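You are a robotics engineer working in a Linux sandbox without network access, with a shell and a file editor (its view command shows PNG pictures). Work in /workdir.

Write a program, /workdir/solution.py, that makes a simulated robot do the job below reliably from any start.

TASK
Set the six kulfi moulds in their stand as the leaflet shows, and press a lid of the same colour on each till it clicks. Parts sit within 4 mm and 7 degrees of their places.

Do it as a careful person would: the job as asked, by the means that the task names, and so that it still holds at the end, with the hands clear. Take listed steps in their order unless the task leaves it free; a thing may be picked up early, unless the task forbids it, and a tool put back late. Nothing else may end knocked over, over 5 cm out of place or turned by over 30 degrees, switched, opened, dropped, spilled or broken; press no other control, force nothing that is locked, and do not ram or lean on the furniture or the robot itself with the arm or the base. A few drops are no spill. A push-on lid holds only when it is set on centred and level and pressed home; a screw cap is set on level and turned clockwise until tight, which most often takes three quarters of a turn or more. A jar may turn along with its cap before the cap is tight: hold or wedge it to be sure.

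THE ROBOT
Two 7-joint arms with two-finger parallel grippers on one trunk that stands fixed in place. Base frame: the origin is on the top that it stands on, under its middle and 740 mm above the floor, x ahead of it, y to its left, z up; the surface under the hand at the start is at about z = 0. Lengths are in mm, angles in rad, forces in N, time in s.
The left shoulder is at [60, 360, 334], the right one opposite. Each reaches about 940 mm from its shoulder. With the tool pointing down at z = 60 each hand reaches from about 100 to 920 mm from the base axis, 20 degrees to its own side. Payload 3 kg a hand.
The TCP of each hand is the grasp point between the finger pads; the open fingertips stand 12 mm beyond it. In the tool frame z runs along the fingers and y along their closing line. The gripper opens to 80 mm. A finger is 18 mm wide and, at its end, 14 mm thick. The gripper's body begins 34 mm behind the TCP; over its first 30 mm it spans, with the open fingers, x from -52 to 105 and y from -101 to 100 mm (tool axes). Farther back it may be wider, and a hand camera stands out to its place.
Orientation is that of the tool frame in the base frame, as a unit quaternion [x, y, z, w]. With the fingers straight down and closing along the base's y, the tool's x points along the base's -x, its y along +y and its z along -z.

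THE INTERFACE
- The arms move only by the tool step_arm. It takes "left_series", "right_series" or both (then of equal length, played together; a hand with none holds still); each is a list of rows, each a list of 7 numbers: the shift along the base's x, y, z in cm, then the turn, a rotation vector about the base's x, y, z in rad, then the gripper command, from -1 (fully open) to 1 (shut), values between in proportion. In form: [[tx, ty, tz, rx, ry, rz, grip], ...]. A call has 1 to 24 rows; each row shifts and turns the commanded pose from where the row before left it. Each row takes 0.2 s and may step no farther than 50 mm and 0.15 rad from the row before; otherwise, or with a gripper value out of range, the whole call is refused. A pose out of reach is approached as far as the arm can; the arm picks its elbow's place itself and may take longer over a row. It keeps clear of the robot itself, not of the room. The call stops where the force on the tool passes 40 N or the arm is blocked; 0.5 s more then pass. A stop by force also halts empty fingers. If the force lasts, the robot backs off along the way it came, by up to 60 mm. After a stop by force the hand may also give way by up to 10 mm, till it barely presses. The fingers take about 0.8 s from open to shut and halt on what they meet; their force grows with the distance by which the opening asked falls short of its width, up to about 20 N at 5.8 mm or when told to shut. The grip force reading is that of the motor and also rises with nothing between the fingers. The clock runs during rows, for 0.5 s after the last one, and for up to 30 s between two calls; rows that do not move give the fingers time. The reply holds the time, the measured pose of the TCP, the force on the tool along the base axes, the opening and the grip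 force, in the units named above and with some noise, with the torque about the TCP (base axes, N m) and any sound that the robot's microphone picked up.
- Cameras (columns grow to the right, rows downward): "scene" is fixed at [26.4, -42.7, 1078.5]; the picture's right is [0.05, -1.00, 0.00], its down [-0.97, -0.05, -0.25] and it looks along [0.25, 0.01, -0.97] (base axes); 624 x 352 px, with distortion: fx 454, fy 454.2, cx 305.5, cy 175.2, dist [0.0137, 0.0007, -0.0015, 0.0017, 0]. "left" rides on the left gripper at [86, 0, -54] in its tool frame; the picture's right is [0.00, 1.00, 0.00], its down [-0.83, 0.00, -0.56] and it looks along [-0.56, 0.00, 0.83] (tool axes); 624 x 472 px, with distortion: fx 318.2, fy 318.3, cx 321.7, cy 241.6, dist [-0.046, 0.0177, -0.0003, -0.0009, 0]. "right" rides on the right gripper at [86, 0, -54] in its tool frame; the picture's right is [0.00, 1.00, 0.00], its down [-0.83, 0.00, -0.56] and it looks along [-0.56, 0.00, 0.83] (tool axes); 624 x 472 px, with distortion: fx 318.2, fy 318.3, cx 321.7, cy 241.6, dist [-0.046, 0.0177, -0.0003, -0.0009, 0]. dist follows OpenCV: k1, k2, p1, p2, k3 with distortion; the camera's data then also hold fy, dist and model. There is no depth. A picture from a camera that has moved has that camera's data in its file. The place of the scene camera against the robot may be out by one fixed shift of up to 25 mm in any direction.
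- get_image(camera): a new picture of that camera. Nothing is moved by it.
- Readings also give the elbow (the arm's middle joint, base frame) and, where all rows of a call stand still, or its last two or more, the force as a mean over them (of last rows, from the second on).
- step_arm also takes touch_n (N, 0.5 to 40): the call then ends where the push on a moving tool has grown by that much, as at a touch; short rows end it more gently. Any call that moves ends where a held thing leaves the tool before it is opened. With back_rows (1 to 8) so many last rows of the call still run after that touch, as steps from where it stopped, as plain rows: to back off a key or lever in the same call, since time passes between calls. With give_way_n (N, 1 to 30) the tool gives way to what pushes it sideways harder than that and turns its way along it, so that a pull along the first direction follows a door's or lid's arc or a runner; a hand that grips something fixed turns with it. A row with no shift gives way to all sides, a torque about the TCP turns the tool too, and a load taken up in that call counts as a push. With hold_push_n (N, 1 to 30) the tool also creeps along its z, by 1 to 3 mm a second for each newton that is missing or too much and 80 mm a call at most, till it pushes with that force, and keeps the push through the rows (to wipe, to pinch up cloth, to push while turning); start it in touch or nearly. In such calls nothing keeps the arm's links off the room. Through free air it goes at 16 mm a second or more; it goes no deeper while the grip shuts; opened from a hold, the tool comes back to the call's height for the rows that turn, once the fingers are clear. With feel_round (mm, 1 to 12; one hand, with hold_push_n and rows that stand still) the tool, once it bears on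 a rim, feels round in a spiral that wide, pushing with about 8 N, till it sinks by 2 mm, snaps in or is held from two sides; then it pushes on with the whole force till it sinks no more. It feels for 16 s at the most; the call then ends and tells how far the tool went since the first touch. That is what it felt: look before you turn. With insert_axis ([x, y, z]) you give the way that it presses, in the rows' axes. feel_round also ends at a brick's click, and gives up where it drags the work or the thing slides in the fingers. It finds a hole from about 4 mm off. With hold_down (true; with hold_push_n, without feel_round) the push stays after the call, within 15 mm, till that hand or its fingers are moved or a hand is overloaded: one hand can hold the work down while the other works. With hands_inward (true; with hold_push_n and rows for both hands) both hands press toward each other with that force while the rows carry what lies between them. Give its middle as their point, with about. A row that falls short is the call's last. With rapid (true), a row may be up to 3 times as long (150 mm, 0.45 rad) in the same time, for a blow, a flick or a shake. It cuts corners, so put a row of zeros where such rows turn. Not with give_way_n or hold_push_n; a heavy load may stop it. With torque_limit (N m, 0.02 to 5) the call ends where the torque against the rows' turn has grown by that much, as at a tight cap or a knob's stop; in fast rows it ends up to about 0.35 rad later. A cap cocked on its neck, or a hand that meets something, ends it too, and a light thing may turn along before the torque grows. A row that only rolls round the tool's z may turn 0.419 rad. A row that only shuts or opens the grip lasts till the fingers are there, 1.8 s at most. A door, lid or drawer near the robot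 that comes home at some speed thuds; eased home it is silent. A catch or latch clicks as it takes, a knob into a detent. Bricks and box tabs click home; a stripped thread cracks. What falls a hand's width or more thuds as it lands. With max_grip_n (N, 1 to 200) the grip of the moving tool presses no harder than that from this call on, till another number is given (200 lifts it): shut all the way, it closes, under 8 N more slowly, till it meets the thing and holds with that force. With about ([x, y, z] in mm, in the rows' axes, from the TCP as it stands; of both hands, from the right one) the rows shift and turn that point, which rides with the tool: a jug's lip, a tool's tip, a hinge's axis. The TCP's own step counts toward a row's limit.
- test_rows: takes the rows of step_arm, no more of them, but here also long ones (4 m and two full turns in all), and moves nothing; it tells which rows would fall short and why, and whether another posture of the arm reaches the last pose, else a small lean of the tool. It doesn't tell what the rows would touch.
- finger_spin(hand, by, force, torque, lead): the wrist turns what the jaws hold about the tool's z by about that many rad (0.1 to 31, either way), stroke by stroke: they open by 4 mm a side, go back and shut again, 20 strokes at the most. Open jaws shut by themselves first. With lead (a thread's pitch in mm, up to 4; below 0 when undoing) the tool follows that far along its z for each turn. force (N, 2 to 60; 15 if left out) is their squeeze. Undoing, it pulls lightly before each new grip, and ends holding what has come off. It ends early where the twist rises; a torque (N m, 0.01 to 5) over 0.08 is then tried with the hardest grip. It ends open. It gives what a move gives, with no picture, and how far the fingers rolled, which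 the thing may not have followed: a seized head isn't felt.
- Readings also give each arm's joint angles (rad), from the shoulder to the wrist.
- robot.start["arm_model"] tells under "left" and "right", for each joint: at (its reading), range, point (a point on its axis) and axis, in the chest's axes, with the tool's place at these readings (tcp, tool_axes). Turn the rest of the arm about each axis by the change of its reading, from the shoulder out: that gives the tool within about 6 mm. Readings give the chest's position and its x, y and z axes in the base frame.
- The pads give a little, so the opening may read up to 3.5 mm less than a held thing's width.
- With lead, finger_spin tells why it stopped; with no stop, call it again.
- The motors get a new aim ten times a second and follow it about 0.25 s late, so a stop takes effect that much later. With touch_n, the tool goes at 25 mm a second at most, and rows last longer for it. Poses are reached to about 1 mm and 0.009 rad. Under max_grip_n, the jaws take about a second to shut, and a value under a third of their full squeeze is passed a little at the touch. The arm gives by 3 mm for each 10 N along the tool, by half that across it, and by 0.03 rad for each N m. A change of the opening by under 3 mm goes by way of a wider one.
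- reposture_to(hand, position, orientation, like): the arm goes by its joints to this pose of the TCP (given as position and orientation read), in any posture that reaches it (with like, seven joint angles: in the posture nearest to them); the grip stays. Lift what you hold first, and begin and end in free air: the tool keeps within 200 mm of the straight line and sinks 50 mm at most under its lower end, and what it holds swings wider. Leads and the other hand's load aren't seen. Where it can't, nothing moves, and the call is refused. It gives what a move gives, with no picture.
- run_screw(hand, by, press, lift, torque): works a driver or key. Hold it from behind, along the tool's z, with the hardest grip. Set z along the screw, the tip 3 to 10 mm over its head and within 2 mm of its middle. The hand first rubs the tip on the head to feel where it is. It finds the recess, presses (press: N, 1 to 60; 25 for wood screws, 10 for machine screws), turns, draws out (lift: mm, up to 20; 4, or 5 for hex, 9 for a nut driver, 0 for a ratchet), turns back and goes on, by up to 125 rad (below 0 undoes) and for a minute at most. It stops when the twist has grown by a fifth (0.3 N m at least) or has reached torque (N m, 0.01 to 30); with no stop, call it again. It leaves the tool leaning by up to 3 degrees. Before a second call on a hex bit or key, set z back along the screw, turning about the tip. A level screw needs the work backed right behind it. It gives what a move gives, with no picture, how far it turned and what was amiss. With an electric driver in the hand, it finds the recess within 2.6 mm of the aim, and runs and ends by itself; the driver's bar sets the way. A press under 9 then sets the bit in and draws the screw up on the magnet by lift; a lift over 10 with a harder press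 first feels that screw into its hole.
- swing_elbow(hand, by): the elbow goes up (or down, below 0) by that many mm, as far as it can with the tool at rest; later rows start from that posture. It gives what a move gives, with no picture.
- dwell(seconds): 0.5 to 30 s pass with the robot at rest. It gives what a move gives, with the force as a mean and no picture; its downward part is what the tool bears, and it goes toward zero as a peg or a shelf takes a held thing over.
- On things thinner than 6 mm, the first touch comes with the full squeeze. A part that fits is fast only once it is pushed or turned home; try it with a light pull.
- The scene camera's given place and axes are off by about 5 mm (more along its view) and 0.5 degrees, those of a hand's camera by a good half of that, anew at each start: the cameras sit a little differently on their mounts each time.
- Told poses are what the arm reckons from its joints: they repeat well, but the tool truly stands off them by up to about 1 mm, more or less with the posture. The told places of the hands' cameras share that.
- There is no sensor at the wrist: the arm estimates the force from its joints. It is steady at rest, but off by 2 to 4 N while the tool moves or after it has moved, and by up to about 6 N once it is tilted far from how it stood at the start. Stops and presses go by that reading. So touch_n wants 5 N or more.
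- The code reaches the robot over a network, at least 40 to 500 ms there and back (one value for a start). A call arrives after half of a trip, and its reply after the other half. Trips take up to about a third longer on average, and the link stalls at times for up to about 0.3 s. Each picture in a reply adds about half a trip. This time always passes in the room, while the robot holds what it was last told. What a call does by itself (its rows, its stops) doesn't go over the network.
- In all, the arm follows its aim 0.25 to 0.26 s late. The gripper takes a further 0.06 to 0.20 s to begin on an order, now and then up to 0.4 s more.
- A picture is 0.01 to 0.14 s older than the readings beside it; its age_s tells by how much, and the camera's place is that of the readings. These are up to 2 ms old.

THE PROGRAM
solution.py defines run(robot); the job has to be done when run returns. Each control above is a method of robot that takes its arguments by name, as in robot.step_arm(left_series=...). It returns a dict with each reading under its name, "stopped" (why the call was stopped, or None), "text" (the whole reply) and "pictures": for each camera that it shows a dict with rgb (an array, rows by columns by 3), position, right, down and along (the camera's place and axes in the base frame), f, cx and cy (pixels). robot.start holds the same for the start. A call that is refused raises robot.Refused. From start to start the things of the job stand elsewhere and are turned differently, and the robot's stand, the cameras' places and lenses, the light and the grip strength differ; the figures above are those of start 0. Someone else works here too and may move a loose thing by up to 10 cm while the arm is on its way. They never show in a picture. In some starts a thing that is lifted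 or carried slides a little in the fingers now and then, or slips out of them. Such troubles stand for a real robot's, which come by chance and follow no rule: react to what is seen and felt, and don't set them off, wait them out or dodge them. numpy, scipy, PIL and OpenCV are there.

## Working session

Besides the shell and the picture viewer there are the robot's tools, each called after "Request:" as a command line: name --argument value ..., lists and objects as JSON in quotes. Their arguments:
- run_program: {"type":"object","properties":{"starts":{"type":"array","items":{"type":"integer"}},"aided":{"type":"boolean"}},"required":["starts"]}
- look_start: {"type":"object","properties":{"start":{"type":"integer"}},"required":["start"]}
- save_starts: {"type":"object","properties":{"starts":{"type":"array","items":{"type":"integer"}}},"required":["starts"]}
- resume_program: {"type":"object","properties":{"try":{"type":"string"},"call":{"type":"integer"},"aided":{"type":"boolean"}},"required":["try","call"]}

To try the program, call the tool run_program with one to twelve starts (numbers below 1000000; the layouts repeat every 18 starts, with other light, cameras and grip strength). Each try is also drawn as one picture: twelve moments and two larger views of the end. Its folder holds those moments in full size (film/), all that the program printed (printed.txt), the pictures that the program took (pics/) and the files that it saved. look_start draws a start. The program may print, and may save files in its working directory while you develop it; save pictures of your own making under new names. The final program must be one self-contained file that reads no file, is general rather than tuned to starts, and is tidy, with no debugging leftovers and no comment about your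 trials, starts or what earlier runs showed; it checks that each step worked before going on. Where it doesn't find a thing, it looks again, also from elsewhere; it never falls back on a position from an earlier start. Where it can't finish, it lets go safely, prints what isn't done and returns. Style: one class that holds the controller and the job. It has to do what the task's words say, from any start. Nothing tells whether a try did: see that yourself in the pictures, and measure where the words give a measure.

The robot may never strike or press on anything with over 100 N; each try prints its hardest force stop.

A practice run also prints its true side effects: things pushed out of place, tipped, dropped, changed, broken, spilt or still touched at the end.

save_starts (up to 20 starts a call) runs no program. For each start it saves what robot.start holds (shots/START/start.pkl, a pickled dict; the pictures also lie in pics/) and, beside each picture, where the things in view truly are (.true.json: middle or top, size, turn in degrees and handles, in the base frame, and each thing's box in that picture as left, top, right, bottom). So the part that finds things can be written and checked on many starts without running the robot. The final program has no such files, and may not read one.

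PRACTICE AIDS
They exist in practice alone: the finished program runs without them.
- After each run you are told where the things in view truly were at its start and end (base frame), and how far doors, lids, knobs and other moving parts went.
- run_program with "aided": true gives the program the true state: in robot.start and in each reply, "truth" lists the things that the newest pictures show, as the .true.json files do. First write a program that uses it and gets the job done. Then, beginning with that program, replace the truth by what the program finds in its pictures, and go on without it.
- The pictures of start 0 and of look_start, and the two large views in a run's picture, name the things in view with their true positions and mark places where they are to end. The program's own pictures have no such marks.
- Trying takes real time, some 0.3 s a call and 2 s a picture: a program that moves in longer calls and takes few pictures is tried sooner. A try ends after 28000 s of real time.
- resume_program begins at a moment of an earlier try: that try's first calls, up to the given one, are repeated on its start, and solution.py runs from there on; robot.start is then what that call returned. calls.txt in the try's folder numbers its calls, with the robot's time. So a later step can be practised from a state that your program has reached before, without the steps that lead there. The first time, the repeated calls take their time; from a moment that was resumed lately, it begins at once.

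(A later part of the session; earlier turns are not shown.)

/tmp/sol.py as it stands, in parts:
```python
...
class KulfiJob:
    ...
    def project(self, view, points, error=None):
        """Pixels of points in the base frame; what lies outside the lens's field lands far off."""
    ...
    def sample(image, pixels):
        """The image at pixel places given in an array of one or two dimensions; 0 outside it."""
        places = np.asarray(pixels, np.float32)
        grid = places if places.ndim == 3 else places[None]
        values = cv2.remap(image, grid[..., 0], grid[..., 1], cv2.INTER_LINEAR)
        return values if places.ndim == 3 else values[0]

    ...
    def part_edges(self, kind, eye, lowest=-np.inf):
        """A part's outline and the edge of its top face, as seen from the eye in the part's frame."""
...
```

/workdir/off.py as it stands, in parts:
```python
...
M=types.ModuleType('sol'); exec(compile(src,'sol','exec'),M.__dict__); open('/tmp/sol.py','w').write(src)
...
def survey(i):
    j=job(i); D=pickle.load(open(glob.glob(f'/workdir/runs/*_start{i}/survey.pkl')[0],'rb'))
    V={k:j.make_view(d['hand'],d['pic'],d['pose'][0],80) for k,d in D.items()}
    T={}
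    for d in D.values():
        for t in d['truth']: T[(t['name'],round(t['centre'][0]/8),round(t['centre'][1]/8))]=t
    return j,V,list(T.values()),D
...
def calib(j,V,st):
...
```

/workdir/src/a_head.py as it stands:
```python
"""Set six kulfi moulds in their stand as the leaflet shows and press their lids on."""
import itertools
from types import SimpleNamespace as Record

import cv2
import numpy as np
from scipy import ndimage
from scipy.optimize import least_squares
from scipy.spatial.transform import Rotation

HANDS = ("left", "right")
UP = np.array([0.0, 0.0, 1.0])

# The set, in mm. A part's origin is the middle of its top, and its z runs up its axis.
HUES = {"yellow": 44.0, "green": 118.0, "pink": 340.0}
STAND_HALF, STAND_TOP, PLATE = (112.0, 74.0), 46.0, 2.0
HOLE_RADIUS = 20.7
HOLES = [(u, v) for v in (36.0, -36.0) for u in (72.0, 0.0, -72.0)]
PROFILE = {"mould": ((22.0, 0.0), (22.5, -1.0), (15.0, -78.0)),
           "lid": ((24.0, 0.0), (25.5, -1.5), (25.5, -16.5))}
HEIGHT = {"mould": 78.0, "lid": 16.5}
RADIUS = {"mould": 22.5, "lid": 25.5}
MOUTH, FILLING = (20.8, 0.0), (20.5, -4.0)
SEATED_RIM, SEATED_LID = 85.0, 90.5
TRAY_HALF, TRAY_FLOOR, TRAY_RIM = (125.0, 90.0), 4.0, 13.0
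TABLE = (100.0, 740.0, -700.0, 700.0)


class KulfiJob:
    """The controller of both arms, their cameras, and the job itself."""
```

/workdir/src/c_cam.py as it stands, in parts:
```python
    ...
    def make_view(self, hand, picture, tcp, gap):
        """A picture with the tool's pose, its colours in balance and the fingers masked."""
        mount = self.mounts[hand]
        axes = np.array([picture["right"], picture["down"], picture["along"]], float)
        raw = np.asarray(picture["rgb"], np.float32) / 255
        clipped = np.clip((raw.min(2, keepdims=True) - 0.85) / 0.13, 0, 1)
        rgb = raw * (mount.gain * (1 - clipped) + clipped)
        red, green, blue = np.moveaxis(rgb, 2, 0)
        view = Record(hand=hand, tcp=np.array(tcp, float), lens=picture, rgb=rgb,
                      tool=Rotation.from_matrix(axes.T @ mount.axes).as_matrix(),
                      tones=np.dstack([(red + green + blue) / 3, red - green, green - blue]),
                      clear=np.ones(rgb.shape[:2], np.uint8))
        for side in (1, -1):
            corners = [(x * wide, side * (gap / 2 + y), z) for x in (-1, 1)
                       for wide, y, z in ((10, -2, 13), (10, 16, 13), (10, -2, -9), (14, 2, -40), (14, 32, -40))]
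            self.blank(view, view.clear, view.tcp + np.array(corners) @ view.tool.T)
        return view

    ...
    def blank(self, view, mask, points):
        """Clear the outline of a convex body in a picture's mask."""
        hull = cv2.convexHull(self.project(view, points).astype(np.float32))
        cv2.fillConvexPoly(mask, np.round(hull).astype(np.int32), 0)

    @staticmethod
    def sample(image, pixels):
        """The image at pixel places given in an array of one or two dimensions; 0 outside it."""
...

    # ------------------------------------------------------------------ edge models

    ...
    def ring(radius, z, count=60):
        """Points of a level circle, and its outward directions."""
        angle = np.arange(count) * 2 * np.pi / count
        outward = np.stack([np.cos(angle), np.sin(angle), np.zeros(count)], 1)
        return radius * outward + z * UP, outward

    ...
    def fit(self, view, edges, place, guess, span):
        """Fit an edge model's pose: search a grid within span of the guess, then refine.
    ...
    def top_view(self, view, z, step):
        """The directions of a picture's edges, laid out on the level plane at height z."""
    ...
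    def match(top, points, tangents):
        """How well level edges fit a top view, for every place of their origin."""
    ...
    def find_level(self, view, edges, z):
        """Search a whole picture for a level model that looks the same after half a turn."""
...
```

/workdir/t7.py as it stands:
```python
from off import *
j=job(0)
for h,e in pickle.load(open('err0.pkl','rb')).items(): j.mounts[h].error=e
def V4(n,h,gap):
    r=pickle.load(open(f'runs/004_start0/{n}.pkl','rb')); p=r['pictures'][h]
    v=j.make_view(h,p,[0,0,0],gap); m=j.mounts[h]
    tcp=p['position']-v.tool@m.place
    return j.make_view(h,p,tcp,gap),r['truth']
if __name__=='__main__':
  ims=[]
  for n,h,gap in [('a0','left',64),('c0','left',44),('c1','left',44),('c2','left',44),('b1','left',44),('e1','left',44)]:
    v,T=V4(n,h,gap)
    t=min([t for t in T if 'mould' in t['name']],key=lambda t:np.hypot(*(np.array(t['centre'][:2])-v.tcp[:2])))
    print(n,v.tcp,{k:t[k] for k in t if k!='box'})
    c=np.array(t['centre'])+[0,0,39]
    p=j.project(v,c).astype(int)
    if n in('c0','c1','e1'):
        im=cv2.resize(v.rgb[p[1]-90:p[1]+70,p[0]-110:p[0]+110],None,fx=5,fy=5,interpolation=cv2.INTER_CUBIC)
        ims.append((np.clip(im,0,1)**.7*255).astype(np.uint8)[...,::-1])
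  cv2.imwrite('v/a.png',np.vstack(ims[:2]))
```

View /workdir/v/a.png

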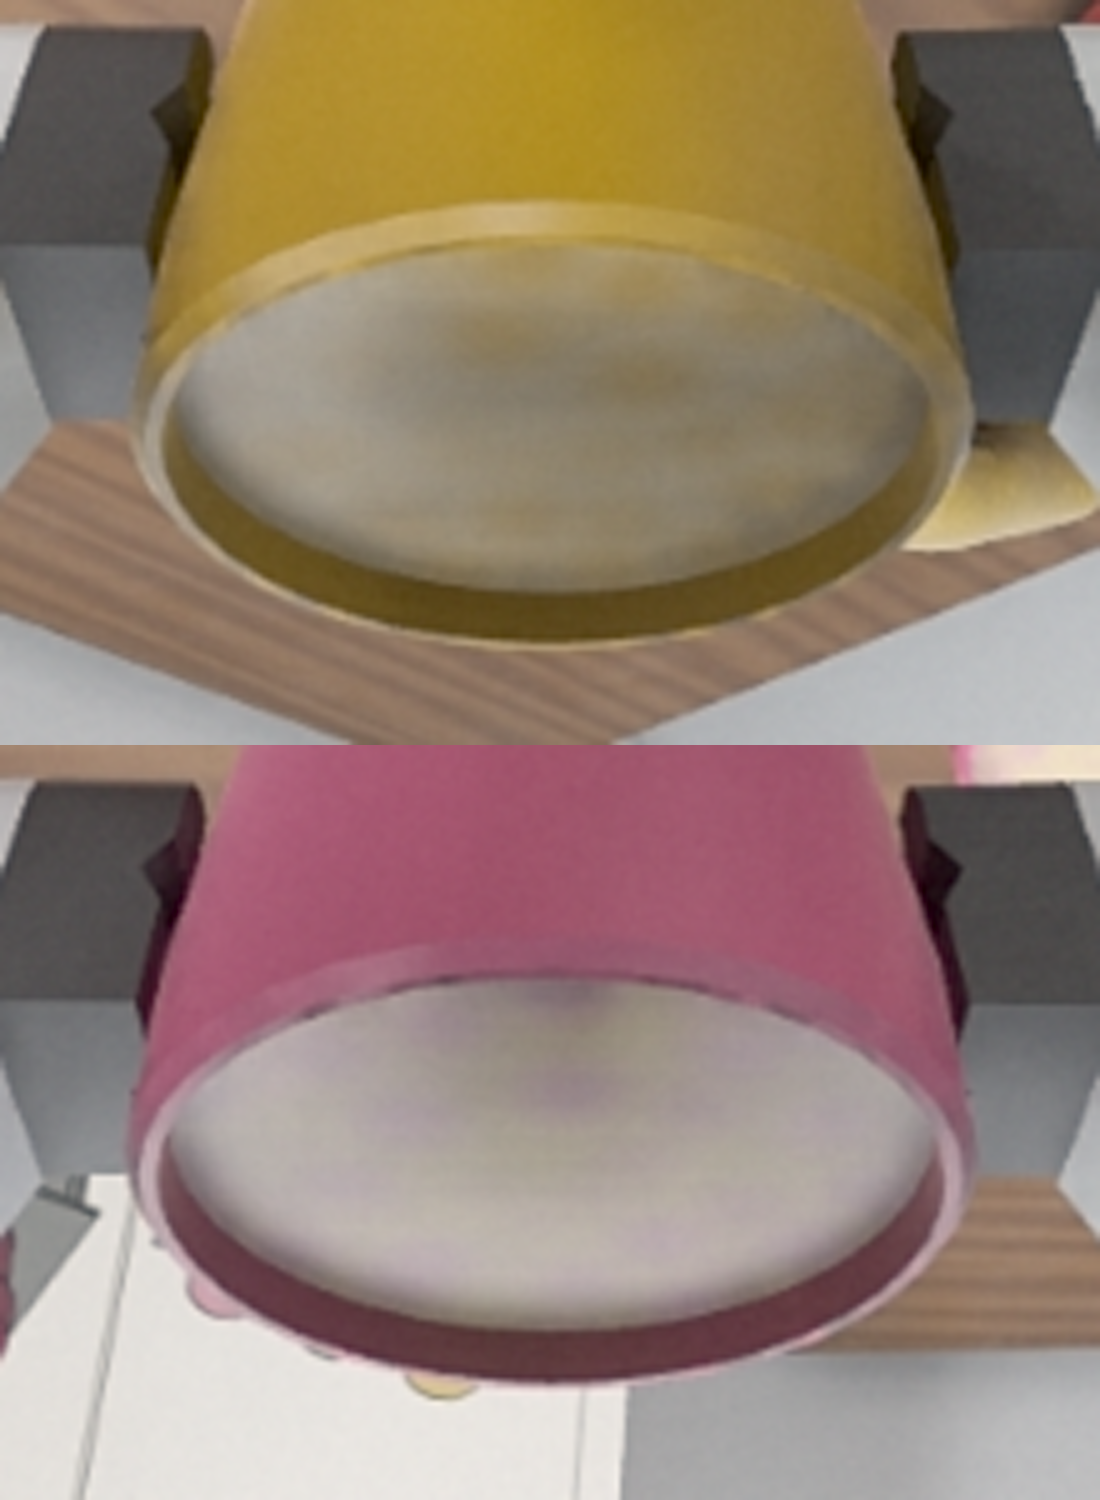

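```bash
cd /workdir && cat > t8.py <<'E'
from t7 import *
from scipy.optimize import least_squares
obs=[]
for n,h,gap in [('a0','left',64),('a1','left',64),('a2','left',64),('b0','left',44),('b1','left',44),('b2','left',44),('f0','left',64),('f1','left',64),('f2','left',64),('e1','left',44)]:
    v,T=V4(n,h,gap)
    t=min([t for t in T if 'mould' in t['name']],key=lambda t:np.hypot(*(np.array(t['centre'][:2])-v.tcp[:2])))
    obs.append((n,v,np.array(t['centre'])+[0,0,39],-37 if t['centre'][2]>44 else -99))
def setp(p):
    M.PROFILE['mould']=((p[0],0.),(p[1],p[2]),(p[3],-78.)); M.MOUTH=(p[4],0.); M.FILLING=(p[5],p[6])
def run(p,free=False):
    setp(p); out=[]
    for n,v,c,low in obs:
        f=j.fit(v,lambda e:j.part_edges('mould',e,low),lambda q:(np.array(q),np.eye(3)),c,(2,2,2 if free else .02))
        out.append(f)
    return out
def score(p):
    s=0
    for (n,v,c,low),f in zip(obs,run(p)):
        r=np.sum(f.normals*(j.project(v,f.place[0]+f.local)-f.pixels),1)
        s+=np.mean(f.weight*np.exp(-r*r/.5))
    return s/len(obs)
p=np.array([21.5,22.5,-1.7,15.3,20.5,20.2,-3.5]); best=score(p); print(best)
for step in (.4,.2,.1):
    for rep in range(2):
        for k in range(7):
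            for d in (step,-step):
                while True:
                    q=p.copy(); q[k]+=d; s=score(q)
                    if s>best: p,best=q,s
                    else: break
    print(p,best)
for (n,v,c,low),f in zip(obs,run(p,True)): print(n,f.values-c,round(f.support,2))
E
time python t8.py
```

```text
0.21148896797759945
[22.3 22.9 -2.5 15.7 20.5 21.4 -3.1] 0.3829954819099003
[22.5 22.9 -3.9 15.7 20.3 21.4 -3.1] 0.41099357123752334
[22.4 22.8 -4.7 15.9 20.3 21.2 -3. ] 0.44479376420482997
a0 [ 0.54 -0.03 -0.25] 0.92
a1 [-0.3  -0.63 -0.36] 0.89
a2 [ 0.26 -0.08 -0.29] 0.89
b0 [ 0.54  0.71 -0.16] 0.82
b1 [-0.13 -0.39  0.06] 0.75
b2 [0.76 0.2  0.02] 0.74
f0 [ 0.41 -0.75 -0.05] 0.81
f1 [-0.09 -0.64 -0.39] 0.89
f2 [-0.18 -0.11  0.03] 0.89
e1 [ 0.6  -0.74  0.13] 0.75
real	0m19.483s
user	0m19.723s
sys	0m0.124s
```

```bash
cd /workdir && cat > t9.py <<'E'
from t7 import *
ims=[]
for n,h,gap,kind in [('b0','left',44,'mould'),('b1','left',44,'mould'),('b2','left',44,'mould'),('h0','right',50,'lid'),('h1','right',50,'lid'),('h2','right',50,'lid')]:
    v,T=V4(n,h,gap)
    t=min([t for t in T if kind in t['name']],key=lambda t:np.hypot(*(np.array(t['centre'][:2])-v.tcp[:2])))
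    c=np.array([*t['centre'][:2],t['foot_top_z'][1]]); print(n,c,v.tcp,j.eye(v)[0])
    # centre laterally by symmetry
    R=np.arange(18,28,.05); Z=np.arange(3,-20 if kind=='lid' else -7,-.05)
    tn=cv2.GaussianBlur(v.tones,(0,0),.5); gy,gx=np.gradient(tn,axis=(0,1))
    gx=gx.astype(np.float32);gy=gy.astype(np.float32)
    def acc(c,a0,a1,R,Z):
        ang=np.radians(np.linspace(a0,a1,40)); o=np.stack([np.cos(ang),np.sin(ang),0*ang],1)
        P=c+R[None,:,None,None]*o[None,None]+Z[:,None,None,None]*M.UP
        px=j.project(v,P); tg=j.project(v,P+.1*np.cross(M.UP,o))-px; tg/=np.linalg.norm(tg,axis=-1,keepdims=True)
        f=px.reshape(len(Z),-1,2)
        g=j.sample(gx,f).reshape(*px.shape[:3],3)*tg[...,1:]-j.sample(gy,f).reshape(*px.shape[:3],3)*tg[...,:1]
        s=np.linalg.norm(g,axis=-1); return (s/(s+.04)).mean(-1)
    best=max((acc(c+[0,dy,0],95,265,R[::3],Z[:140:3]).max(),dy) for dy in np.arange(-1.2,1.3,.1)); print(best); c[1]+=best[1]
    col=[]
    for a0,a1 in ((95,265),(-70,70)):
        A=acc(c,a0,a1,R,Z)
        from scipy import ndimage
        pk=np.argwhere((A==ndimage.maximum_filter(A,11))&(A>.25))
        print('  ',a0,[(round(R[b],2),round(Z[a],2),round(float(A[a,b]),2)) for a,b in pk])
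E
python t9.py | sed 's/np.float64//g'
```

```text
b0 [318. 276.  82.] [317.28 275.43  69.63] [256.89 216.38 125.74]
((0.6506624291586379), (0.40000000000000147))
   95 [((25.05), (3.0), 0.26), ((23.25), (2.35), 0.32), ((26.35), (2.35), 0.31), ((25.8), (1.95), 0.3), ((21.5), (0.5), 0.54), ((20.6), (0.4), 0.52), ((20.8), (0.1), 0.52), ((22.65), (-0.5), 0.65), ((19.0), (-1.35), 0.43), ((20.3), (-2.35), 0.48), ((19.1), (-3.25), 0.41)]
   -70 [((21.35), (0.6), 0.54), ((20.6), (0.35), 0.7), ((22.45), (0.15), 0.52), ((21.4), (0.0), 0.63), ((22.4), (-0.55), 0.62), ((24.45), (-1.35), 0.47), ((25.6), (-1.85), 0.45), ((20.35), (-2.45), 0.54), ((27.95), (-2.8), 0.44), ((21.5), (-3.05), 0.53), ((19.2), (-3.25), 0.35), ((21.95), (-3.3), 0.51), ((22.4), (-3.5), 0.51), ((20.7), (-4.1), 0.34), ((24.9), (-4.55), 0.38), ((21.5), (-4.65), 0.33), ((22.8), (-4.95), 0.37), ((25.9), (-5.05), 0.37), ((26.8), (-5.45), 0.37), ((24.6), (-5.85), 0.28), ((25.3), (-6.0), 0.27), ((27.95), (-6.0), 0.35), ((26.4), (-6.65), 0.26), ((22.55), (-6.7), 0.27), ((27.55), (-6.95), 0.25)]
b1 [319. 196.  82.] [319.31 195.35  69.71] [234.54 195.52 125.35]
((0.5999789267512607), (-0.49999999999999933))
   95 [((25.2), (3.0), 0.29), ((21.55), (0.95), 0.57), ((20.7), (0.3), 0.6), ((21.5), (0.3), 0.56), ((22.65), (-0.6), 0.39), ((20.85), (-2.05), 0.31), ((19.15), (-3.25), 0.31), ((18.2), (-3.95), 0.29), ((22.95), (-6.95), 0.25)]
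   -70 [((20.85), (3.0), 0.38), ((24.85), (2.9), 0.47), ((22.2), (2.45), 0.37), ((23.3), (2.0), 0.38), ((27.95), (1.6), 0.44), ((24.55), (1.5), 0.37), ((24.95), (1.35), 0.37), ((26.65), (0.65), 0.36), ((20.6), (0.3), 0.77), ((27.95), (0.2), 0.35), ((20.6), (-2.7), 0.64), ((20.4), (-3.85), 0.41), ((25.6), (-5.15), 0.47), ((23.1), (-5.25), 0.41), ((26.7), (-5.65), 0.47), ((24.65), (-6.05), 0.41), ((27.9), (-6.25), 0.47), ((26.0), (-6.75), 0.4), ((27.05), (-6.95), 0.4)]
b2 [401. 275.  82.] [401.91 275.    70.  ] [317.34 275.02 125.94]
((0.5604697423239784), (0.3000000000000014))
   95 [((26.5), (3.0), 0.3), ((21.3), (1.4), 0.52), ((21.25), (0.8), 0.5), ((20.4), (0.65), 0.56), ((20.05), (-0.15), 0.55), ((22.25), (-0.35), 0.53), ((18.5), (-1.3), 0.47), ((20.1), (-2.05), 0.4), ((19.05), (-2.8), 0.38), ((22.55), (-6.75), 0.26)]
   -70 [((20.7), (0.55), 0.71), ((22.7), (-0.4), 0.66), ((20.2), (-2.15), 0.61), ((18.0), (-2.35), 0.27), ((18.5), (-2.55), 0.27), ((21.0), (-4.2), 0.28), ((27.45), (-5.65), 0.41), ((24.35), (-5.8), 0.31), ((25.75), (-6.55), 0.31), ((26.8), (-6.95), 0.31)]
h0 [ 365. -254.   21.] [ 365.42 -253.57   18.09] [ 279.86 -254.12   78.4 ]
((0.44614671630701846), (0.6000000000000016))
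   95 [((25.85), (2.65), 0.25), ((24.0), (0.9), 0.42), ((26.55), (0.55), 0.44), ((25.35), (-0.9), 0.45), ((24.35), (-2.05), 0.4), ((25.8), (-5.7), 0.25), ((25.75), (-6.75), 0.25), ((25.7), (-8.0), 0.25), ((25.7), (-8.35), 0.25), ((25.65), (-8.95), 0.25), ((25.6), (-15.45), 0.51)]
   -70 [((23.85), (0.65), 0.65)]
h1 [ 365. -433.   17.] [ 362.13 -433.81   14.75] [ 362.64 -519.55   74.8 ]
((0.3287608907540278), (1.100000000000002))
   95 [((18.05), (3.0), 0.32), ((20.15), (2.9), 0.33), ((21.85), (2.85), 0.3), ((22.7), (2.8), 0.3), ((20.7), (2.65), 0.33), ((18.95), (2.5), 0.31), ((21.3), (2.3), 0.33), ((23.1), (2.2), 0.3), ((19.45), (2.15), 0.31), ((21.4), (1.95), 0.32), ((19.95), (1.9), 0.31), ((23.6), (1.9), 0.3), ((20.65), (1.55), 0.31), ((22.9), (1.55), 0.31), ((24.75), (1.4), 0.3), ((21.0), (1.3), 0.31), ((25.45), (1.2), 0.29), ((21.4), (1.15), 0.31), ((23.0), (1.1), 0.31), ((26.2), (1.05), 0.28), ((23.8), (0.9), 0.32), ((26.9), (0.8), 0.27), ((24.1), (0.75), 0.32), ((22.05), (0.65), 0.31), ((25.1), (0.25), 0.33), ((23.05), (0.15), 0.3), ((27.95), (0.1), 0.27), ((25.8), (-0.15), 0.33), ((23.85), (-0.45), 0.3), ((27.0), (-0.8), 0.32), ((25.15), (-1.15), 0.3), ((27.75), (-1.25), 0.32), ((25.8), (-1.55), 0.3), ((26.15), (-1.75), 0.31), ((26.95), (-2.3), 0.29), ((27.25), (-2.45), 0.29), ((27.75), (-2.75), 0.29)]
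   -70 []
h2 [ 535. -271.   17.] [ 535.22 -271.57   46.65] [ 449.   -272.65  106.01]
((0.6444484283565697), (-0.39999999999999925))
   95 [((25.25), (1.7), 0.35), ((24.15), (0.15), 0.36), ((25.65), (-1.5), 0.64), ((25.8), (-5.7), 0.3), ((25.85), (-6.75), 0.3), ((25.75), (-7.2), 0.3), ((25.7), (-9.05), 0.28), ((20.3), (-10.35), 0.32), ((19.05), (-12.25), 0.3), ((18.7), (-12.9), 0.3), ((25.45), (-16.7), 0.56)]
   -70 [((18.35), (-1.55), 0.25), ((25.35), (-1.55), 0.35), ((19.45), (-2.45), 0.25), ((19.85), (-2.95), 0.25), ((21.4), (-4.4), 0.25), ((27.95), (-5.45), 0.38), ((27.95), (-8.8), 0.25), ((27.95), (-9.3), 0.26), ((27.95), (-9.9), 0.26)]
```

```bash
cd /workdir && python - <<'E'
import re
s=open('src/a_head.py').read()
s=s.replace('"mould": ((22.0, 0.0), (22.5, -1.0), (15.0, -78.0))','"mould": ((21.5, 0.0), (22.6, -1.0), (15.7, -78.0))').replace('MOUTH, FILLING = (20.8, 0.0), (20.5, -4.0)','MOUTH, FILLING = (20.6, 0.0), (20.5, -2.9)').replace('(25.5, -1.5)','(25.5, -1.7)')
open('src/a_head.py','w').write(s)
E
cat > t8.py <<'E'
from t7 import *
obs=[]
for n,h,gap in [('a0','left',64),('a1','left',64),('a2','left',64),('b0','left',44),('b1','left',44),('b2','left',44),('f0','left',64),('f1','left',64),('f2','left',64),('e1','left',44)]:
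    v,T=V4(n,h,gap)
    t=min([t for t in T if 'mould' in t['name']],key=lambda t:np.hypot(*(np.array(t['centre'][:2])-v.tcp[:2])))
    obs.append((n,v,np.array(t['centre'])+[0,0,39],-37 if t['centre'][2]>44 else -99))
for rf in (15.2,15.7,16.2):
  M.PROFILE['mould']=((21.5,0),(22.6,-1),(rf,-78))
  for n,v,c,low in obs:
    f=j.fit(v,lambda e:j.part_edges('mould',e,low),lambda q:(np.array(q),np.eye(3)),c,(3,3,3))
    print(n,f.values-c,round(f.support,2),end=' | ')
  print()
E
python t8.py; python t6.py
```

```text
a0 [ 0.06 -0.42  1.24] 0.79 | a1 [-1.01 -0.55  1.25] 0.78 | a2 [-0.61 -0.03  1.53] 0.86 | b0 [-1.64 -1.5   1.43] 0.73 | b1 [-2.72 -0.42  1.43] 0.67 | b2 [-1.63  0.19  1.31] 0.7 | f0 [-1.37 -0.7   2.7 ] 0.87 | f1 [-0.37 -0.58  0.73] 0.78 | f2 [-0.61 -0.1   1.33] 0.76 | e1 [ 0.35 -0.74  0.53] 0.7 | 
a0 [ 0.37 -0.16  0.77] 0.86 | a1 [-0.75 -0.59  0.94] 0.88 | a2 [-0.31 -0.02  1.19] 0.87 | b0 [0.13 0.49 0.35] 0.67 | b1 [-0.19 -0.44  0.33] 0.61 | b2 [0.58 0.21 0.38] 0.64 | f0 [-1.16 -0.7   2.46] 0.88 | f1 [-0.41 -0.57  0.78] 0.84 | f2 [-0.65 -0.1   1.37] 0.87 | e1 [ 0.35 -0.74  0.53] 0.71 | 
a0 [ 0.52 -0.01  0.51] 0.87 | a1 [-0.46 -0.59  0.6 ] 0.84 | a2 [-0.03 -0.04  0.85] 0.83 | b0 [0.51 0.67 0.19] 0.72 | b1 [ 0.87 -0.4  -0.4 ] 0.69 | b2 [0.86 0.18 0.22] 0.66 | f0 [-0.96 -0.7   2.23] 0.91 | f1 [-0.44 -0.56  0.81] 0.89 | f2 [-0.67 -0.11  1.39] 0.85 | e1 [ 0.38 -0.77  0.51] 0.77 | 
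a0 mould [ 0.37 -0.16  0.77] 0.86 1.0
a0 mould [-0.54 -0.18  0.68] 0.81 1.0
a2 mould [-0.31 -0.02  1.19] 0.87 1.0
f1 mould [-0.41 -0.57  0.78] 0.84 1.0
g0 lid [ 0.61 -0.32  0.22] 0.87 1.0
g1 lid [-1.95  0.11  0.76] 0.81 1.0
m0 lid [ 0.14 -0.06  0.75] 0.92 1.0
c0 mould [ 1.    0.6  -0.91] 0.57 0.7
i0 lid [-0.21 -0.29  0.84] 0.86 0.59
```

View /workdir/v/a.png

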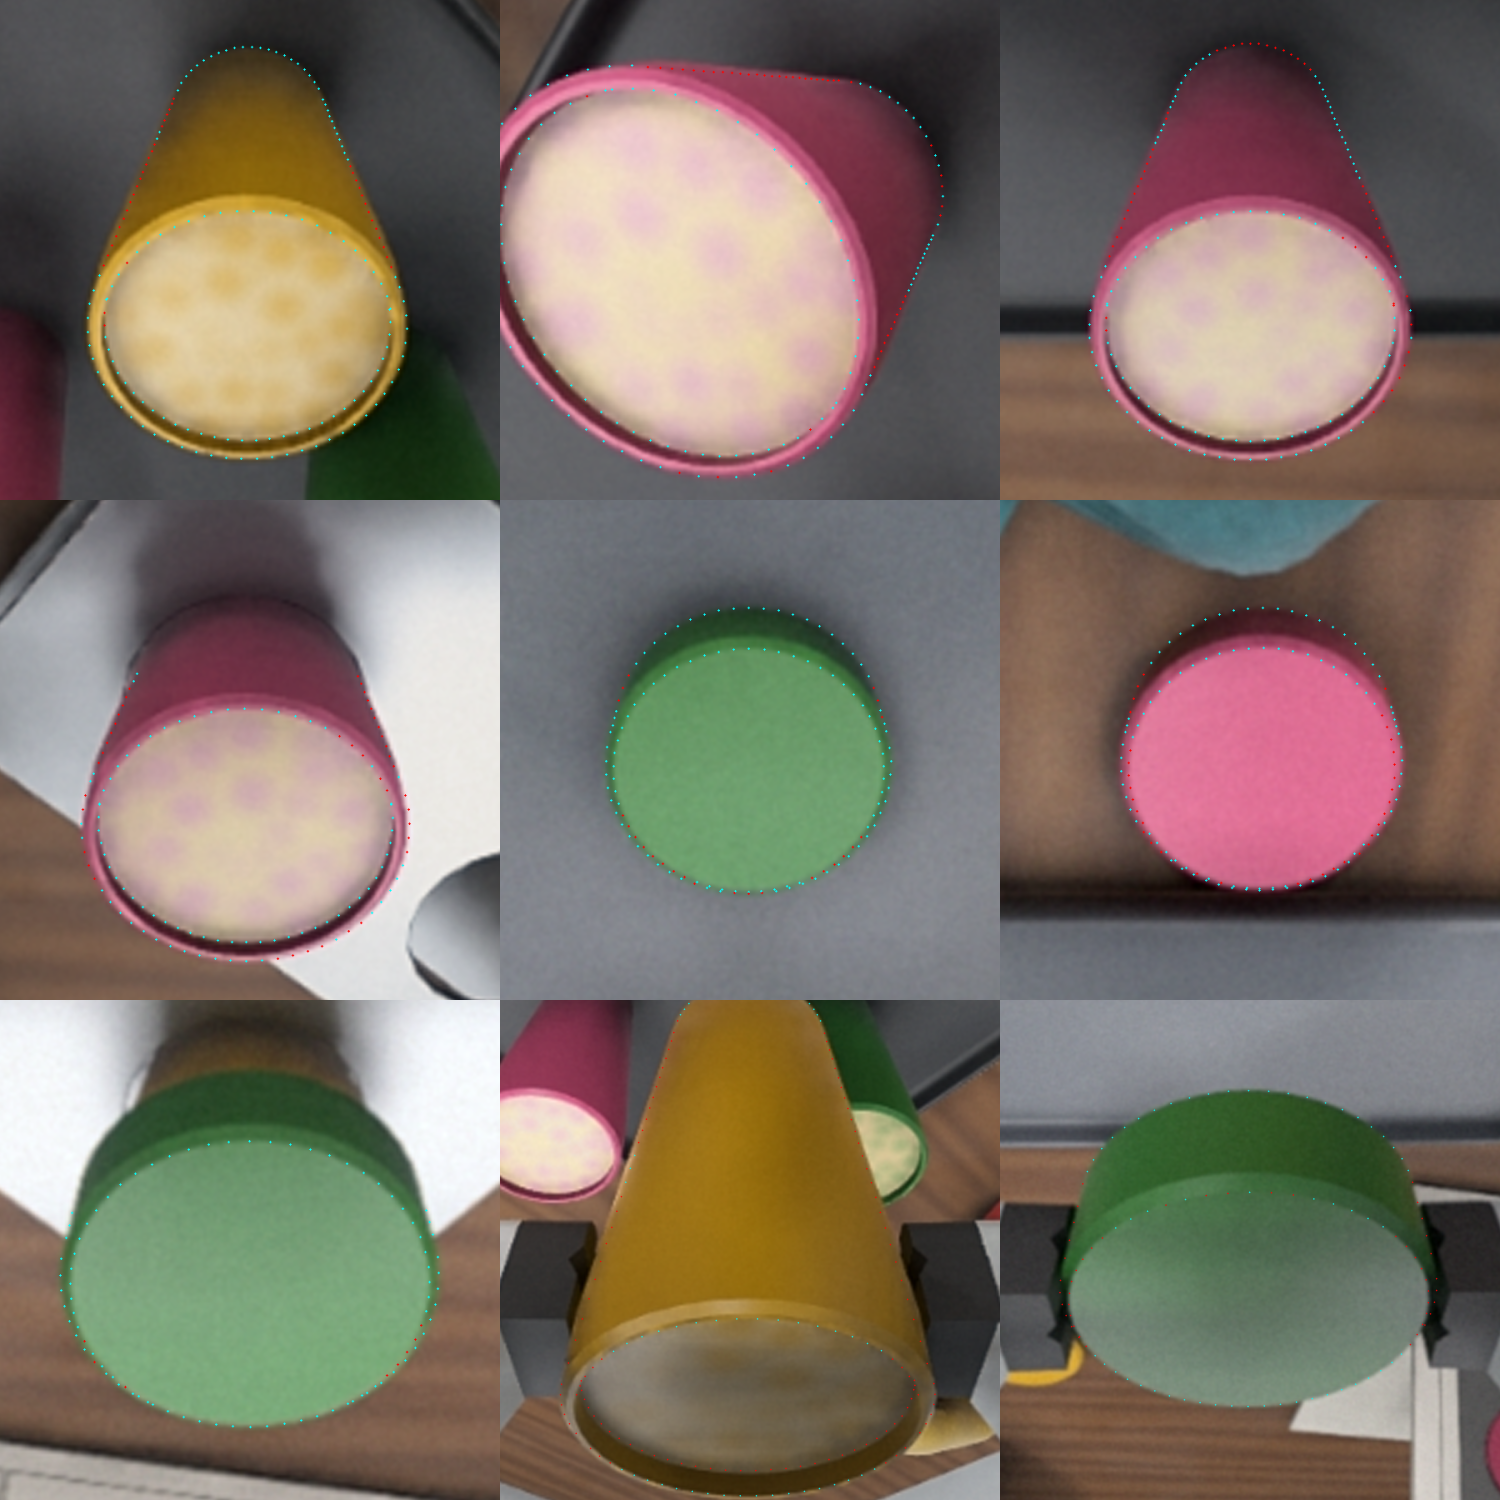

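```bash
cd /workdir && sed -i 's/(15.7, -78.0)/(16.2, -78.0)/' src/a_head.py && cat > t10.py <<'E'
from off import *
import sys
rows=[]
for i in map(int,sys.argv[1].split(',')):
    j,V,T,D=survey(i)
    rows.append(np.hstack([(np.clip(V[k].rgb,0,1)*255).astype(np.uint8)[...,::-1] for k in sys.argv[2].split(',')]))
cv2.imwrite('v/a.png',np.vstack(rows))
E
python t10.py 0,4,7 L0,L2,R0
```

```text
(no output)
```

View /workdir/v/a.png

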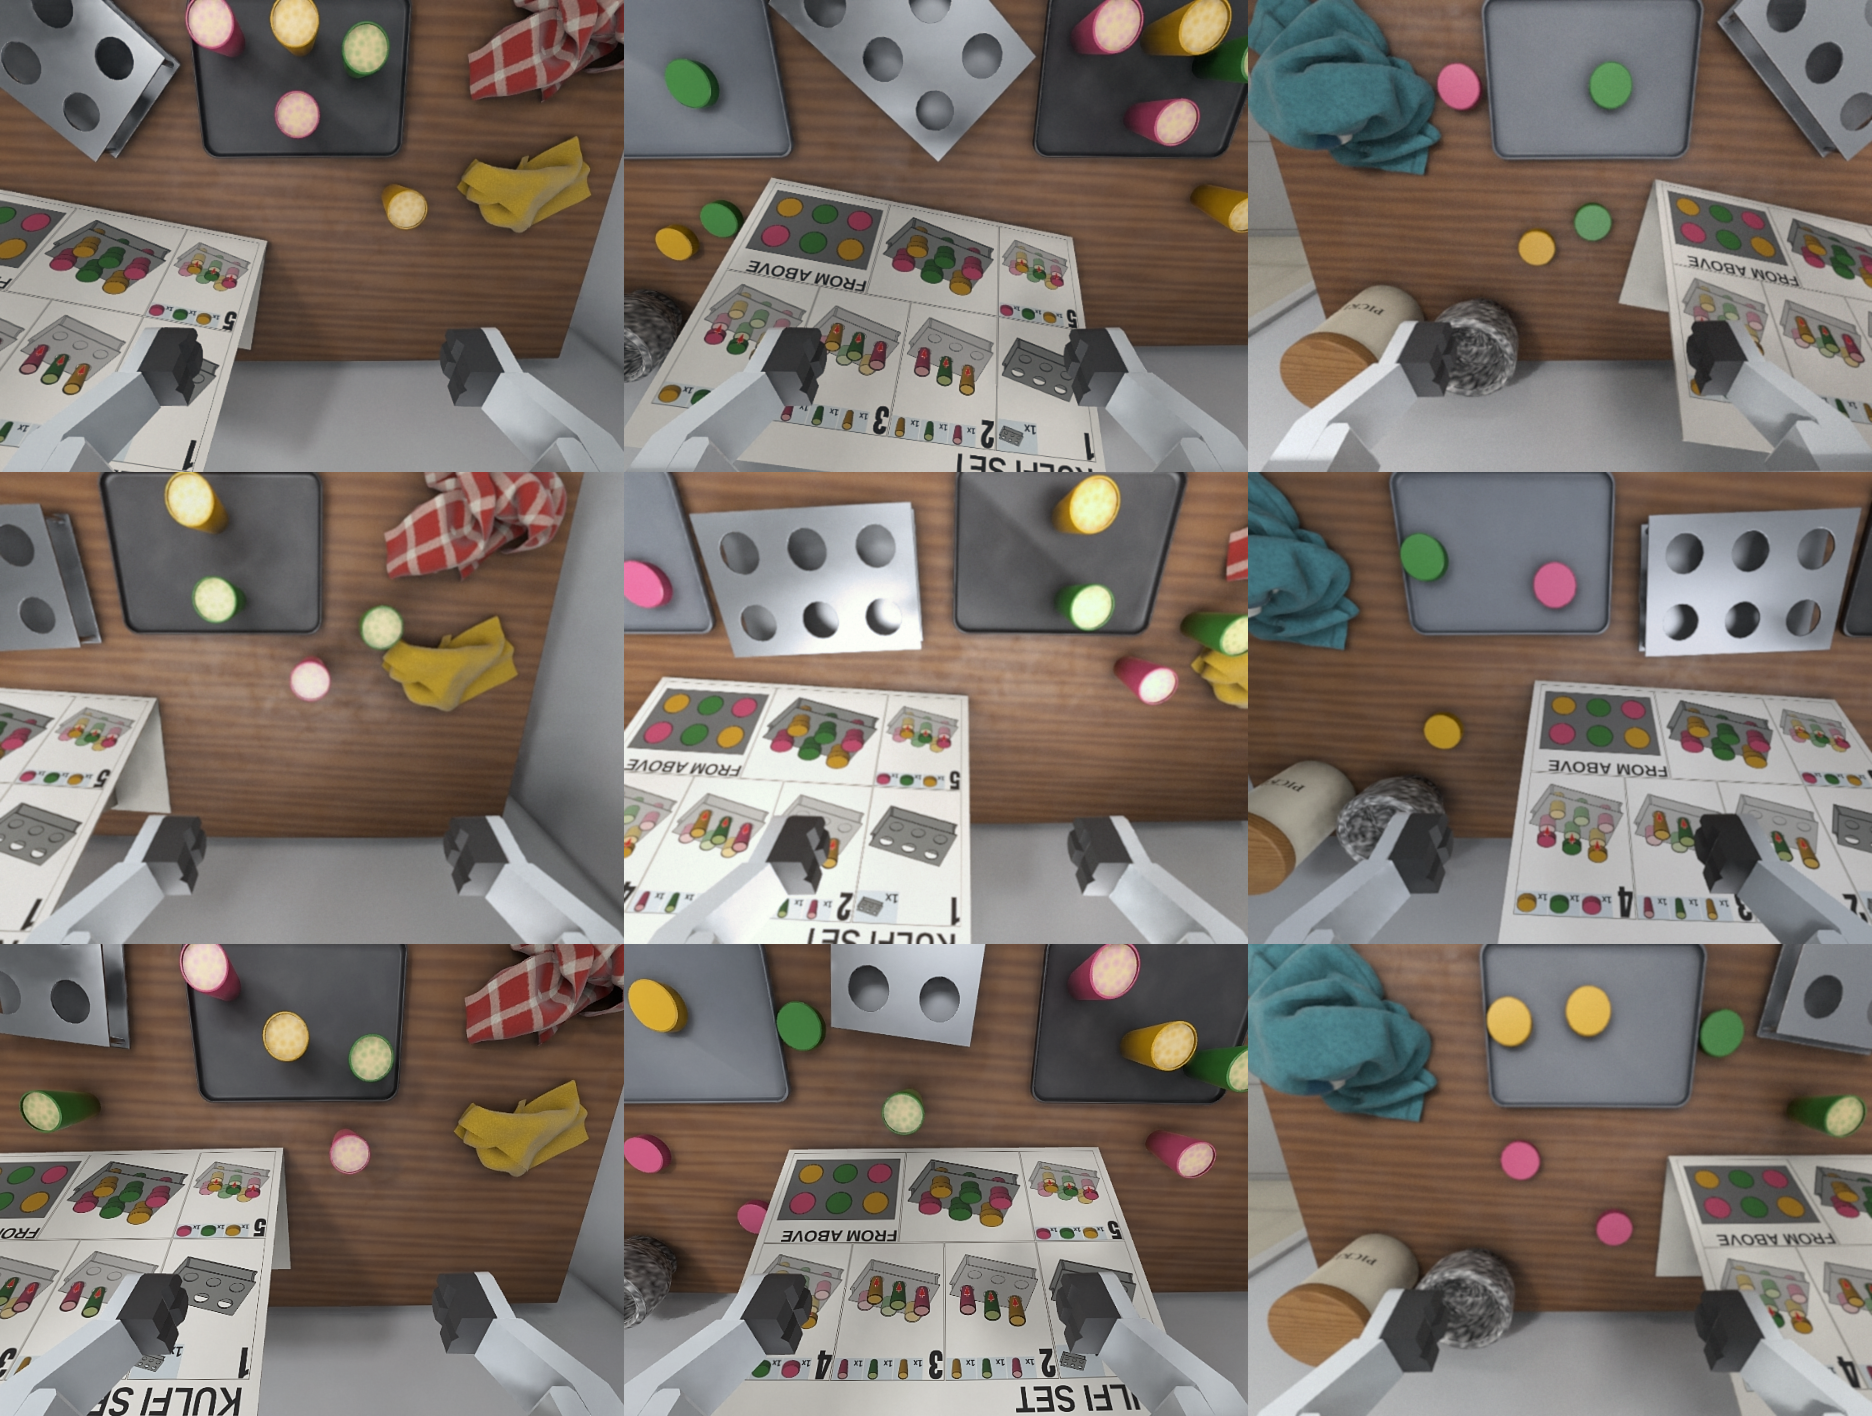

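```bash
cd /workdir && python - <<'E'
s=open('src/a_head.py').read()
s=s.replace('HUES = {"yellow": 44.0, "green": 118.0, "pink": 340.0}','COLOURS = {"yellow": (33, 62, 0.36), "green": (80, 160, 0.14), "pink": (305, 357, 0.16)}  # hues, least saturation')
open('src/a_head.py','w').write(s)
s=open('src/c_cam.py').read()
s=s.replace('''        view = Record(hand=hand, tcp=np.array(tcp, float), lens=picture, rgb=rgb,
''','''        hue, saturation, value = cv2.split(cv2.cvtColor(cv2.GaussianBlur(rgb, (0, 0), 0.6), cv2.COLOR_RGB2HSV))
        colours = {name: ((hue > low) & (hue < high) & (saturation > least) & (value > 0.06)).astype(np.float32)
                   for name, (low, high, least) in COLOURS.items()}
        view = Record(hand=hand, tcp=np.array(tcp, float), lens=picture, rgb=rgb, colours=colours,
                      hue=hue, saturation=saturation, value=value,
''')
a=s.index('    @staticmethod\n    def hue_and_saturation'); b=s.index('    # ------------------------------------------------------------------ edge models')
s=s[:a]+s[b:]
open('src/c_cam.py','w').write(s)
E
cat > src/d_parts.py <<'E'

    # ------------------------------------------------------------------ moulds and lids in a picture

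    def body(self, part, margin=0.0):
        """Points on the circles of a part, in the base frame."""
        local = np.vstack([self.ring(radius + margin, z + margin * (1 if z > -5 else -1), 24)[0]
                           for radius, z in PROFILE[part.kind][1:]])
        return part.origin + local @ part.axes.T

    def without(self, view, parts):
        """The view with some parts masked."""
        masked = Record(**{**vars(view), "clear": view.clear.copy()})
        for part in parts:
            self.blank(view, masked.clear, self.body(part, 1.5))
        return masked

    def colour_at(self, view, kind, origin, axes, lowest=-np.inf):
        """The colour that a part's skin shows at this pose, and on what share of it."""
        eye = axes.T @ (self.eye(view)[0] - origin)
        (r0, z0), (r1, z1) = PROFILE[kind][1:]
        points = [self.ring(radius, 0, 24)[0] for radius in ((21.6,) if kind == "mould" else (8, 15, 21))
                  if eye[2] > 0]
        for share in ((0.1, 0.25, 0.4, 0.55, 0.7) if kind == "mould" else (0.4,)):
            circle, outward = self.ring(r0 + share * (r1 - r0), z0 + share * (z1 - z0), 24)
            ray = (eye - circle) / np.linalg.norm(eye - circle, axis=1, keepdims=True)
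            facing = np.sum((outward + (r1 - r0) / (z0 - z1) * UP) * ray, 1)
            points.append(circle[(facing > 0.12) & (circle[:, 2] > lowest)])
        pixels = self.project(view, origin + np.vstack(points + [np.zeros((0, 3))]) @ axes.T)
        pixels = pixels[self.sample(view.clear, pixels) > 0] if len(pixels) else pixels
        if len(pixels) < 6:
            return None, 0.0
        shares = {name: self.sample(mask, pixels).mean() for name, mask in view.colours.items()}
        return max(shares.items(), key=lambda item: item[1])

    def fit_part(self, view, kind, place, guess, span, lowest=-np.inf):
        """Fit a part's pose; its score tells how well edges and colour bear the fit out."""
        part = self.fit(view, lambda eye: self.part_edges(kind, eye, lowest), place, guess, span)
        part.kind, (part.origin, part.axes) = kind, part.place
        part.colour, share = self.colour_at(view, kind, part.origin, part.axes, lowest)
        part.score = part.support * min(1.0, share / 0.8)
        part.distance = np.linalg.norm(part.origin - self.eye(view)[0])
        return part

    @staticmethod
    def upright_place(values):
        return np.array(values), np.eye(3)

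    def find_upright_parts(self, view):
        """The moulds and lids that stand on the table or on a tray."""
        parts = []
        for kind in PROFILE:
            z = HEIGHT[kind] + TRAY_FLOOR / 2
            top = self.top_view(view, z, 2.0)
            circle, outward = self.ring(RADIUS[kind] - 1.2, 0)
            score = self.match(top, circle, np.cross(UP, outward))
            for i, j in np.argwhere((score > 0.25) & (score == ndimage.maximum_filter(score, 9))):
                guess = np.array([top.x[i], top.y[j], z])
                if self.colour_at(view, kind, guess, np.eye(3))[1] > 0.4:
                    parts.append(self.fit_part(view, kind, self.upright_place, guess, (4, 4, 2)))
        return parts
E
cat > t11.py <<'E'
from off import *
import sys
good=[];bad=[];miss=0;tt=[]
for i in range(9):
    j,V,T,D=survey(i)
    P=[t for t in T if 'mould' in t['name'] and 'stand' not in t['name'] or 'lid' in t['name']]
    st=[t for t in T if 'stand' in t['name']][0]
    f=j.find_level(V['L3'],j.stand_edges,46); calib(j,V,f.values)
    for k in ['L0','L1','L2','L3','R0','R1','R2','R3','Lc0','Rc2']:
        t0=time.time(); parts=j.find_upright_parts(V[k]); tt.append(time.time()-t0)
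        for p in parts:
            t=min(P,key=lambda t:np.hypot(*(p.origin[:2]-t['centre'][:2])))
            d=np.hypot(*(p.origin[:2]-t['centre'][:2]))
            ok=d<8 and p.kind in t['name'] and p.colour and p.colour in t['name']
            (good if ok else bad).append((i,k,p.kind,p.colour,p.origin.round(),round(p.support,2),round(p.score,2),round(p.seen,2),round(d,1),round(p.origin[2]-t['foot_top_z'][1],1),t['name']))
print(len(good),len(bad),np.mean(tt))
for kind in ('mould','lid'):
    g=[x for x in good if x[2]==kind]
    print(kind,np.percentile([x[6] for x in g],[0,2,10,50]),np.percentile([x[8] for x in g],[50,90,100]),np.percentile([x[9] for x in g],[0,10,50,90,100]))
for x in sorted(good,key=lambda x:x[6])[:12]: print('G',*x)
for x in sorted(bad,key=lambda x:-x[6])[:30]: print('B',*x)
E
time python t11.py
```

```text
528 1325 0.42458723386128744
mould [0.24 0.43 0.51 0.75] [1.2  3.27 7.7 ] [-3.8  -1.9   0.35  2.4  59.7 ]
lid [0.31 0.55 0.65 0.72] [1.7  3.27 5.3 ] [-3.2 -2.6  1.   1.8  2.6]
G 3 L3 mould pink [ 414. -316.   80.] 0.34 0.24 0.96 7.0 59.0 pink mould lid
G 3 R3 mould pink [ 417. -325.   80.] 0.33 0.26 1.0 5.3 58.6 pink mould lid
G 7 R3 mould green [451.  -2.  79.] 0.5 0.3 1.0 0.3 1.4 green kulfi mould
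G 2 R2 lid green [ 311. -373.   20.] 0.31 0.31 0.72 4.5 -1.2 green mould lid
G 4 L1 mould green [435. 362.  80.] 0.6 0.35 1.0 2.5 1.7 green kulfi mould
G 7 R2 mould green [451.  -1.  79.] 0.61 0.41 1.0 0.7 1.4 green kulfi mould
G 2 R3 mould green [497. 329.  80.] 0.53 0.43 0.63 4.7 1.5 green kulfi mould
G 5 R0 mould yellow [ 417. -309.   80.] 0.46 0.43 1.0 3.7 58.8 yellow mould lid
G 7 R1 mould yellow [ 343. -288.   80.] 0.49 0.43 1.0 7.7 59.3 yellow mould lid
G 2 R2 mould green [499. 205.  80.] 0.77 0.45 1.0 2.3 2.1 green kulfi mould
G 3 R0 mould pink [ 413. -319.   80.] 0.45 0.45 1.0 3.7 58.9 pink mould lid
G 4 R0 mould pink [ 395. -316.   80.] 0.46 0.46 1.0 3.7 58.5 pink mould lid
B 8 Lc0 lid pink [722.  58.  19.] 0.85 0.85 0.46 390.1 -62.9 green kulfi mould
B 7 L3 lid yellow [384. 307.  19.] 0.76 0.76 1.0 37.8 -62.7 yellow kulfi mould
B 5 L1 lid yellow [232. -66.  18.] 0.74 0.74 1.0 54.6 -59.7 yellow kulfi mould
B 5 R3 lid yellow [311. 302.  19.] 0.73 0.73 1.0 48.6 -62.9 yellow kulfi mould
B 6 R3 lid yellow [393. 218.  19.] 0.73 0.73 1.0 35.3 -62.8 yellow kulfi mould
B 7 L3 lid yellow [197. 312.  19.] 0.73 0.73 1.0 42.3 -59.1 yellow kulfi mould
B 0 L3 lid yellow [312. 313.  19.] 0.72 0.72 1.0 38.3 -63.0 yellow kulfi mould
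B 6 R2 lid yellow [391. 222.  20.] 0.72 0.72 1.0 39.5 -62.4 yellow kulfi mould
B 7 L2 lid yellow [381. 309.  19.] 0.72 0.72 1.0 40.4 -62.5 yellow kulfi mould
B 6 R3 lid yellow [206. 323.  18.] 0.69 0.69 1.0 52.3 -59.6 yellow kulfi mould
B 0 R3 lid yellow [310. 327.  19.] 0.68 0.67 1.0 35.6 -62.6 green kulfi mould
B 5 R1 lid yellow [229.  35.  18.] 0.66 0.66 1.0 52.1 -59.7 yellow kulfi mould
B 7 R3 lid yellow [387. 321.  19.] 0.66 0.66 1.0 36.1 -62.9 green kulfi mould
B 0 L2 lid yellow [309. 316.  19.] 0.67 0.65 0.84 42.2 -62.5 green kulfi mould
B 0 L3 lid yellow [523. 450.  18.] 0.65 0.65 0.68 58.3 -59.8 yellow kulfi mould
B 2 R0 mould pink [ 407. -236.   80.] 0.65 0.65 1.0 8.4 58.9 pink mould lid
B 7 R3 lid yellow [199. 327.  18.] 0.65 0.65 1.0 54.8 -59.7 yellow kulfi mould
B 2 L3 lid yellow [312. 348.  19.] 0.77 0.64 1.0 44.9 -62.8 yellow kulfi mould
B 3 L3 lid yellow [193. 116.  19.] 0.77 0.64 1.0 22.9 -59.3 yellow kulfi mould
B 3 L3 lid yellow [ 596. -134.   18.] 0.66 0.64 0.48 160.2 1.3 green mould lid
B 5 L3 lid yellow [311. 290.  19.] 0.78 0.64 1.0 37.2 -62.6 yellow kulfi mould
B 0 L0 lid yellow [514. 410.  19.] 0.78 0.62 1.0 19.2 -59.4 yellow kulfi mould
B 0 L2 lid yellow [522. 454.  18.] 0.62 0.62 0.61 61.5 -59.8 yellow kulfi mould
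B 4 R3 lid yellow [208. 338.  19.] 0.66 0.62 1.0 53.8 -59.4 yellow kulfi mould
B 2 L3 lid yellow [393. 287.  19.] 0.73 0.61 1.0 35.3 -62.7 yellow kulfi mould
B 3 L3 lid yellow [211. 267.  19.] 0.76 0.61 1.0 34.8 -59.4 yellow kulfi mould
B 4 R3 lid yellow [312. 210.  19.] 0.69 0.61 1.0 35.5 -63.1 yellow kulfi mould
B 6 R1 mould pink [ 397. -378.   80.] 0.61 0.61 1.0 8.5 59.5 pink mould lid
B 1 L3 lid yellow [194. 436.  18.] 0.69 0.6 1.0 56.6 -59.7 yellow kulfi mould
B 2 L2 lid yellow [391. 291.  19.] 0.75 0.6 1.0 39.2 -62.7 yellow kulfi mould
real	1m6.124s
user	1m16.618s
sys	0m1.409s
```

```bash
cd /workdir && cat >> src/d_parts.py <<'E'

    def locate_parts(self, views):
        """The parts on which two views from different places agree."""
        sightings = [(part, self.eye(view)[0]) for view in views
                     for part in self.find_upright_parts(view) if part.score > 0.4]
        pairs = [(a, b) for (a, here), (b, there) in itertools.combinations(sightings, 2)
                 if (a.kind, a.colour) == (b.kind, b.colour) and np.linalg.norm(here - there) > 90
                 and np.linalg.norm((a.origin - b.origin)[:2]) < 6]
        parts = []
        for pair in sorted(pairs, key=lambda pair: -pair[0].score - pair[1].score):
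            part = min(pair, key=lambda part: part.distance)
            if all(np.linalg.norm((part.origin - other.origin)[:2]) > 35 for other in parts):
                parts.append(part)
        return parts
E
cat > t11.py <<'E'
from off import *
import sys
for i in range(9):
    j,V,T,D=survey(i)
    P=[t for t in T if 'kulfi mould' in t['name'] or 'lid' in t['name']]
    f=j.find_level(V['L3'],j.stand_edges,46); calib(j,V,f.values)
    parts=j.locate_parts([V[k] for k in ['L0','L1','L2','L3','R0','R1','R2','R3']])
    used=set(); ds=[]
    for p in parts:
        k=min(range(len(P)),key=lambda k:np.hypot(*(p.origin[:2]-P[k]['centre'][:2]))); t=P[k]
        d=np.hypot(*(p.origin[:2]-t['centre'][:2]))
        ok=d<8 and (p.kind=='lid')==('lid' in t['name']) and p.colour in t['name']
        if ok: used.add(k); ds.append(d)
        else: print('  false',p.kind,p.colour,p.origin,p.score)
    print(i,len(parts),np.max(ds),[(t['name'],t['centre']) for k,t in enumerate(P) if k not in used and not any(np.hypot(*(np.array(t['centre'][:2])-P[u]['centre'][:2]))<8 for u in used)])
E
time python t11.py
```

```text
0 12 2.2412193821511086 []
1 12 2.5056876982646017 []
2 12 3.2817464265679335 []
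  false lid yellow [485.62 457.7   18.77] 0.43717048
3 13 2.5323568987022176 []
4 12 3.3069725784215307 []
  false lid yellow [482.57 408.23  18.81] 0.43911925
5 12 1.8697514292008142 [('pink mould lid', [213.0, -512.0, 8.0])]
6 12 2.4816607014374013 []
7 12 2.73833818744026 []
8 12 2.090830815837316 []
real	0m49.330s
user	0m58.942s
sys	0m1.062s
```

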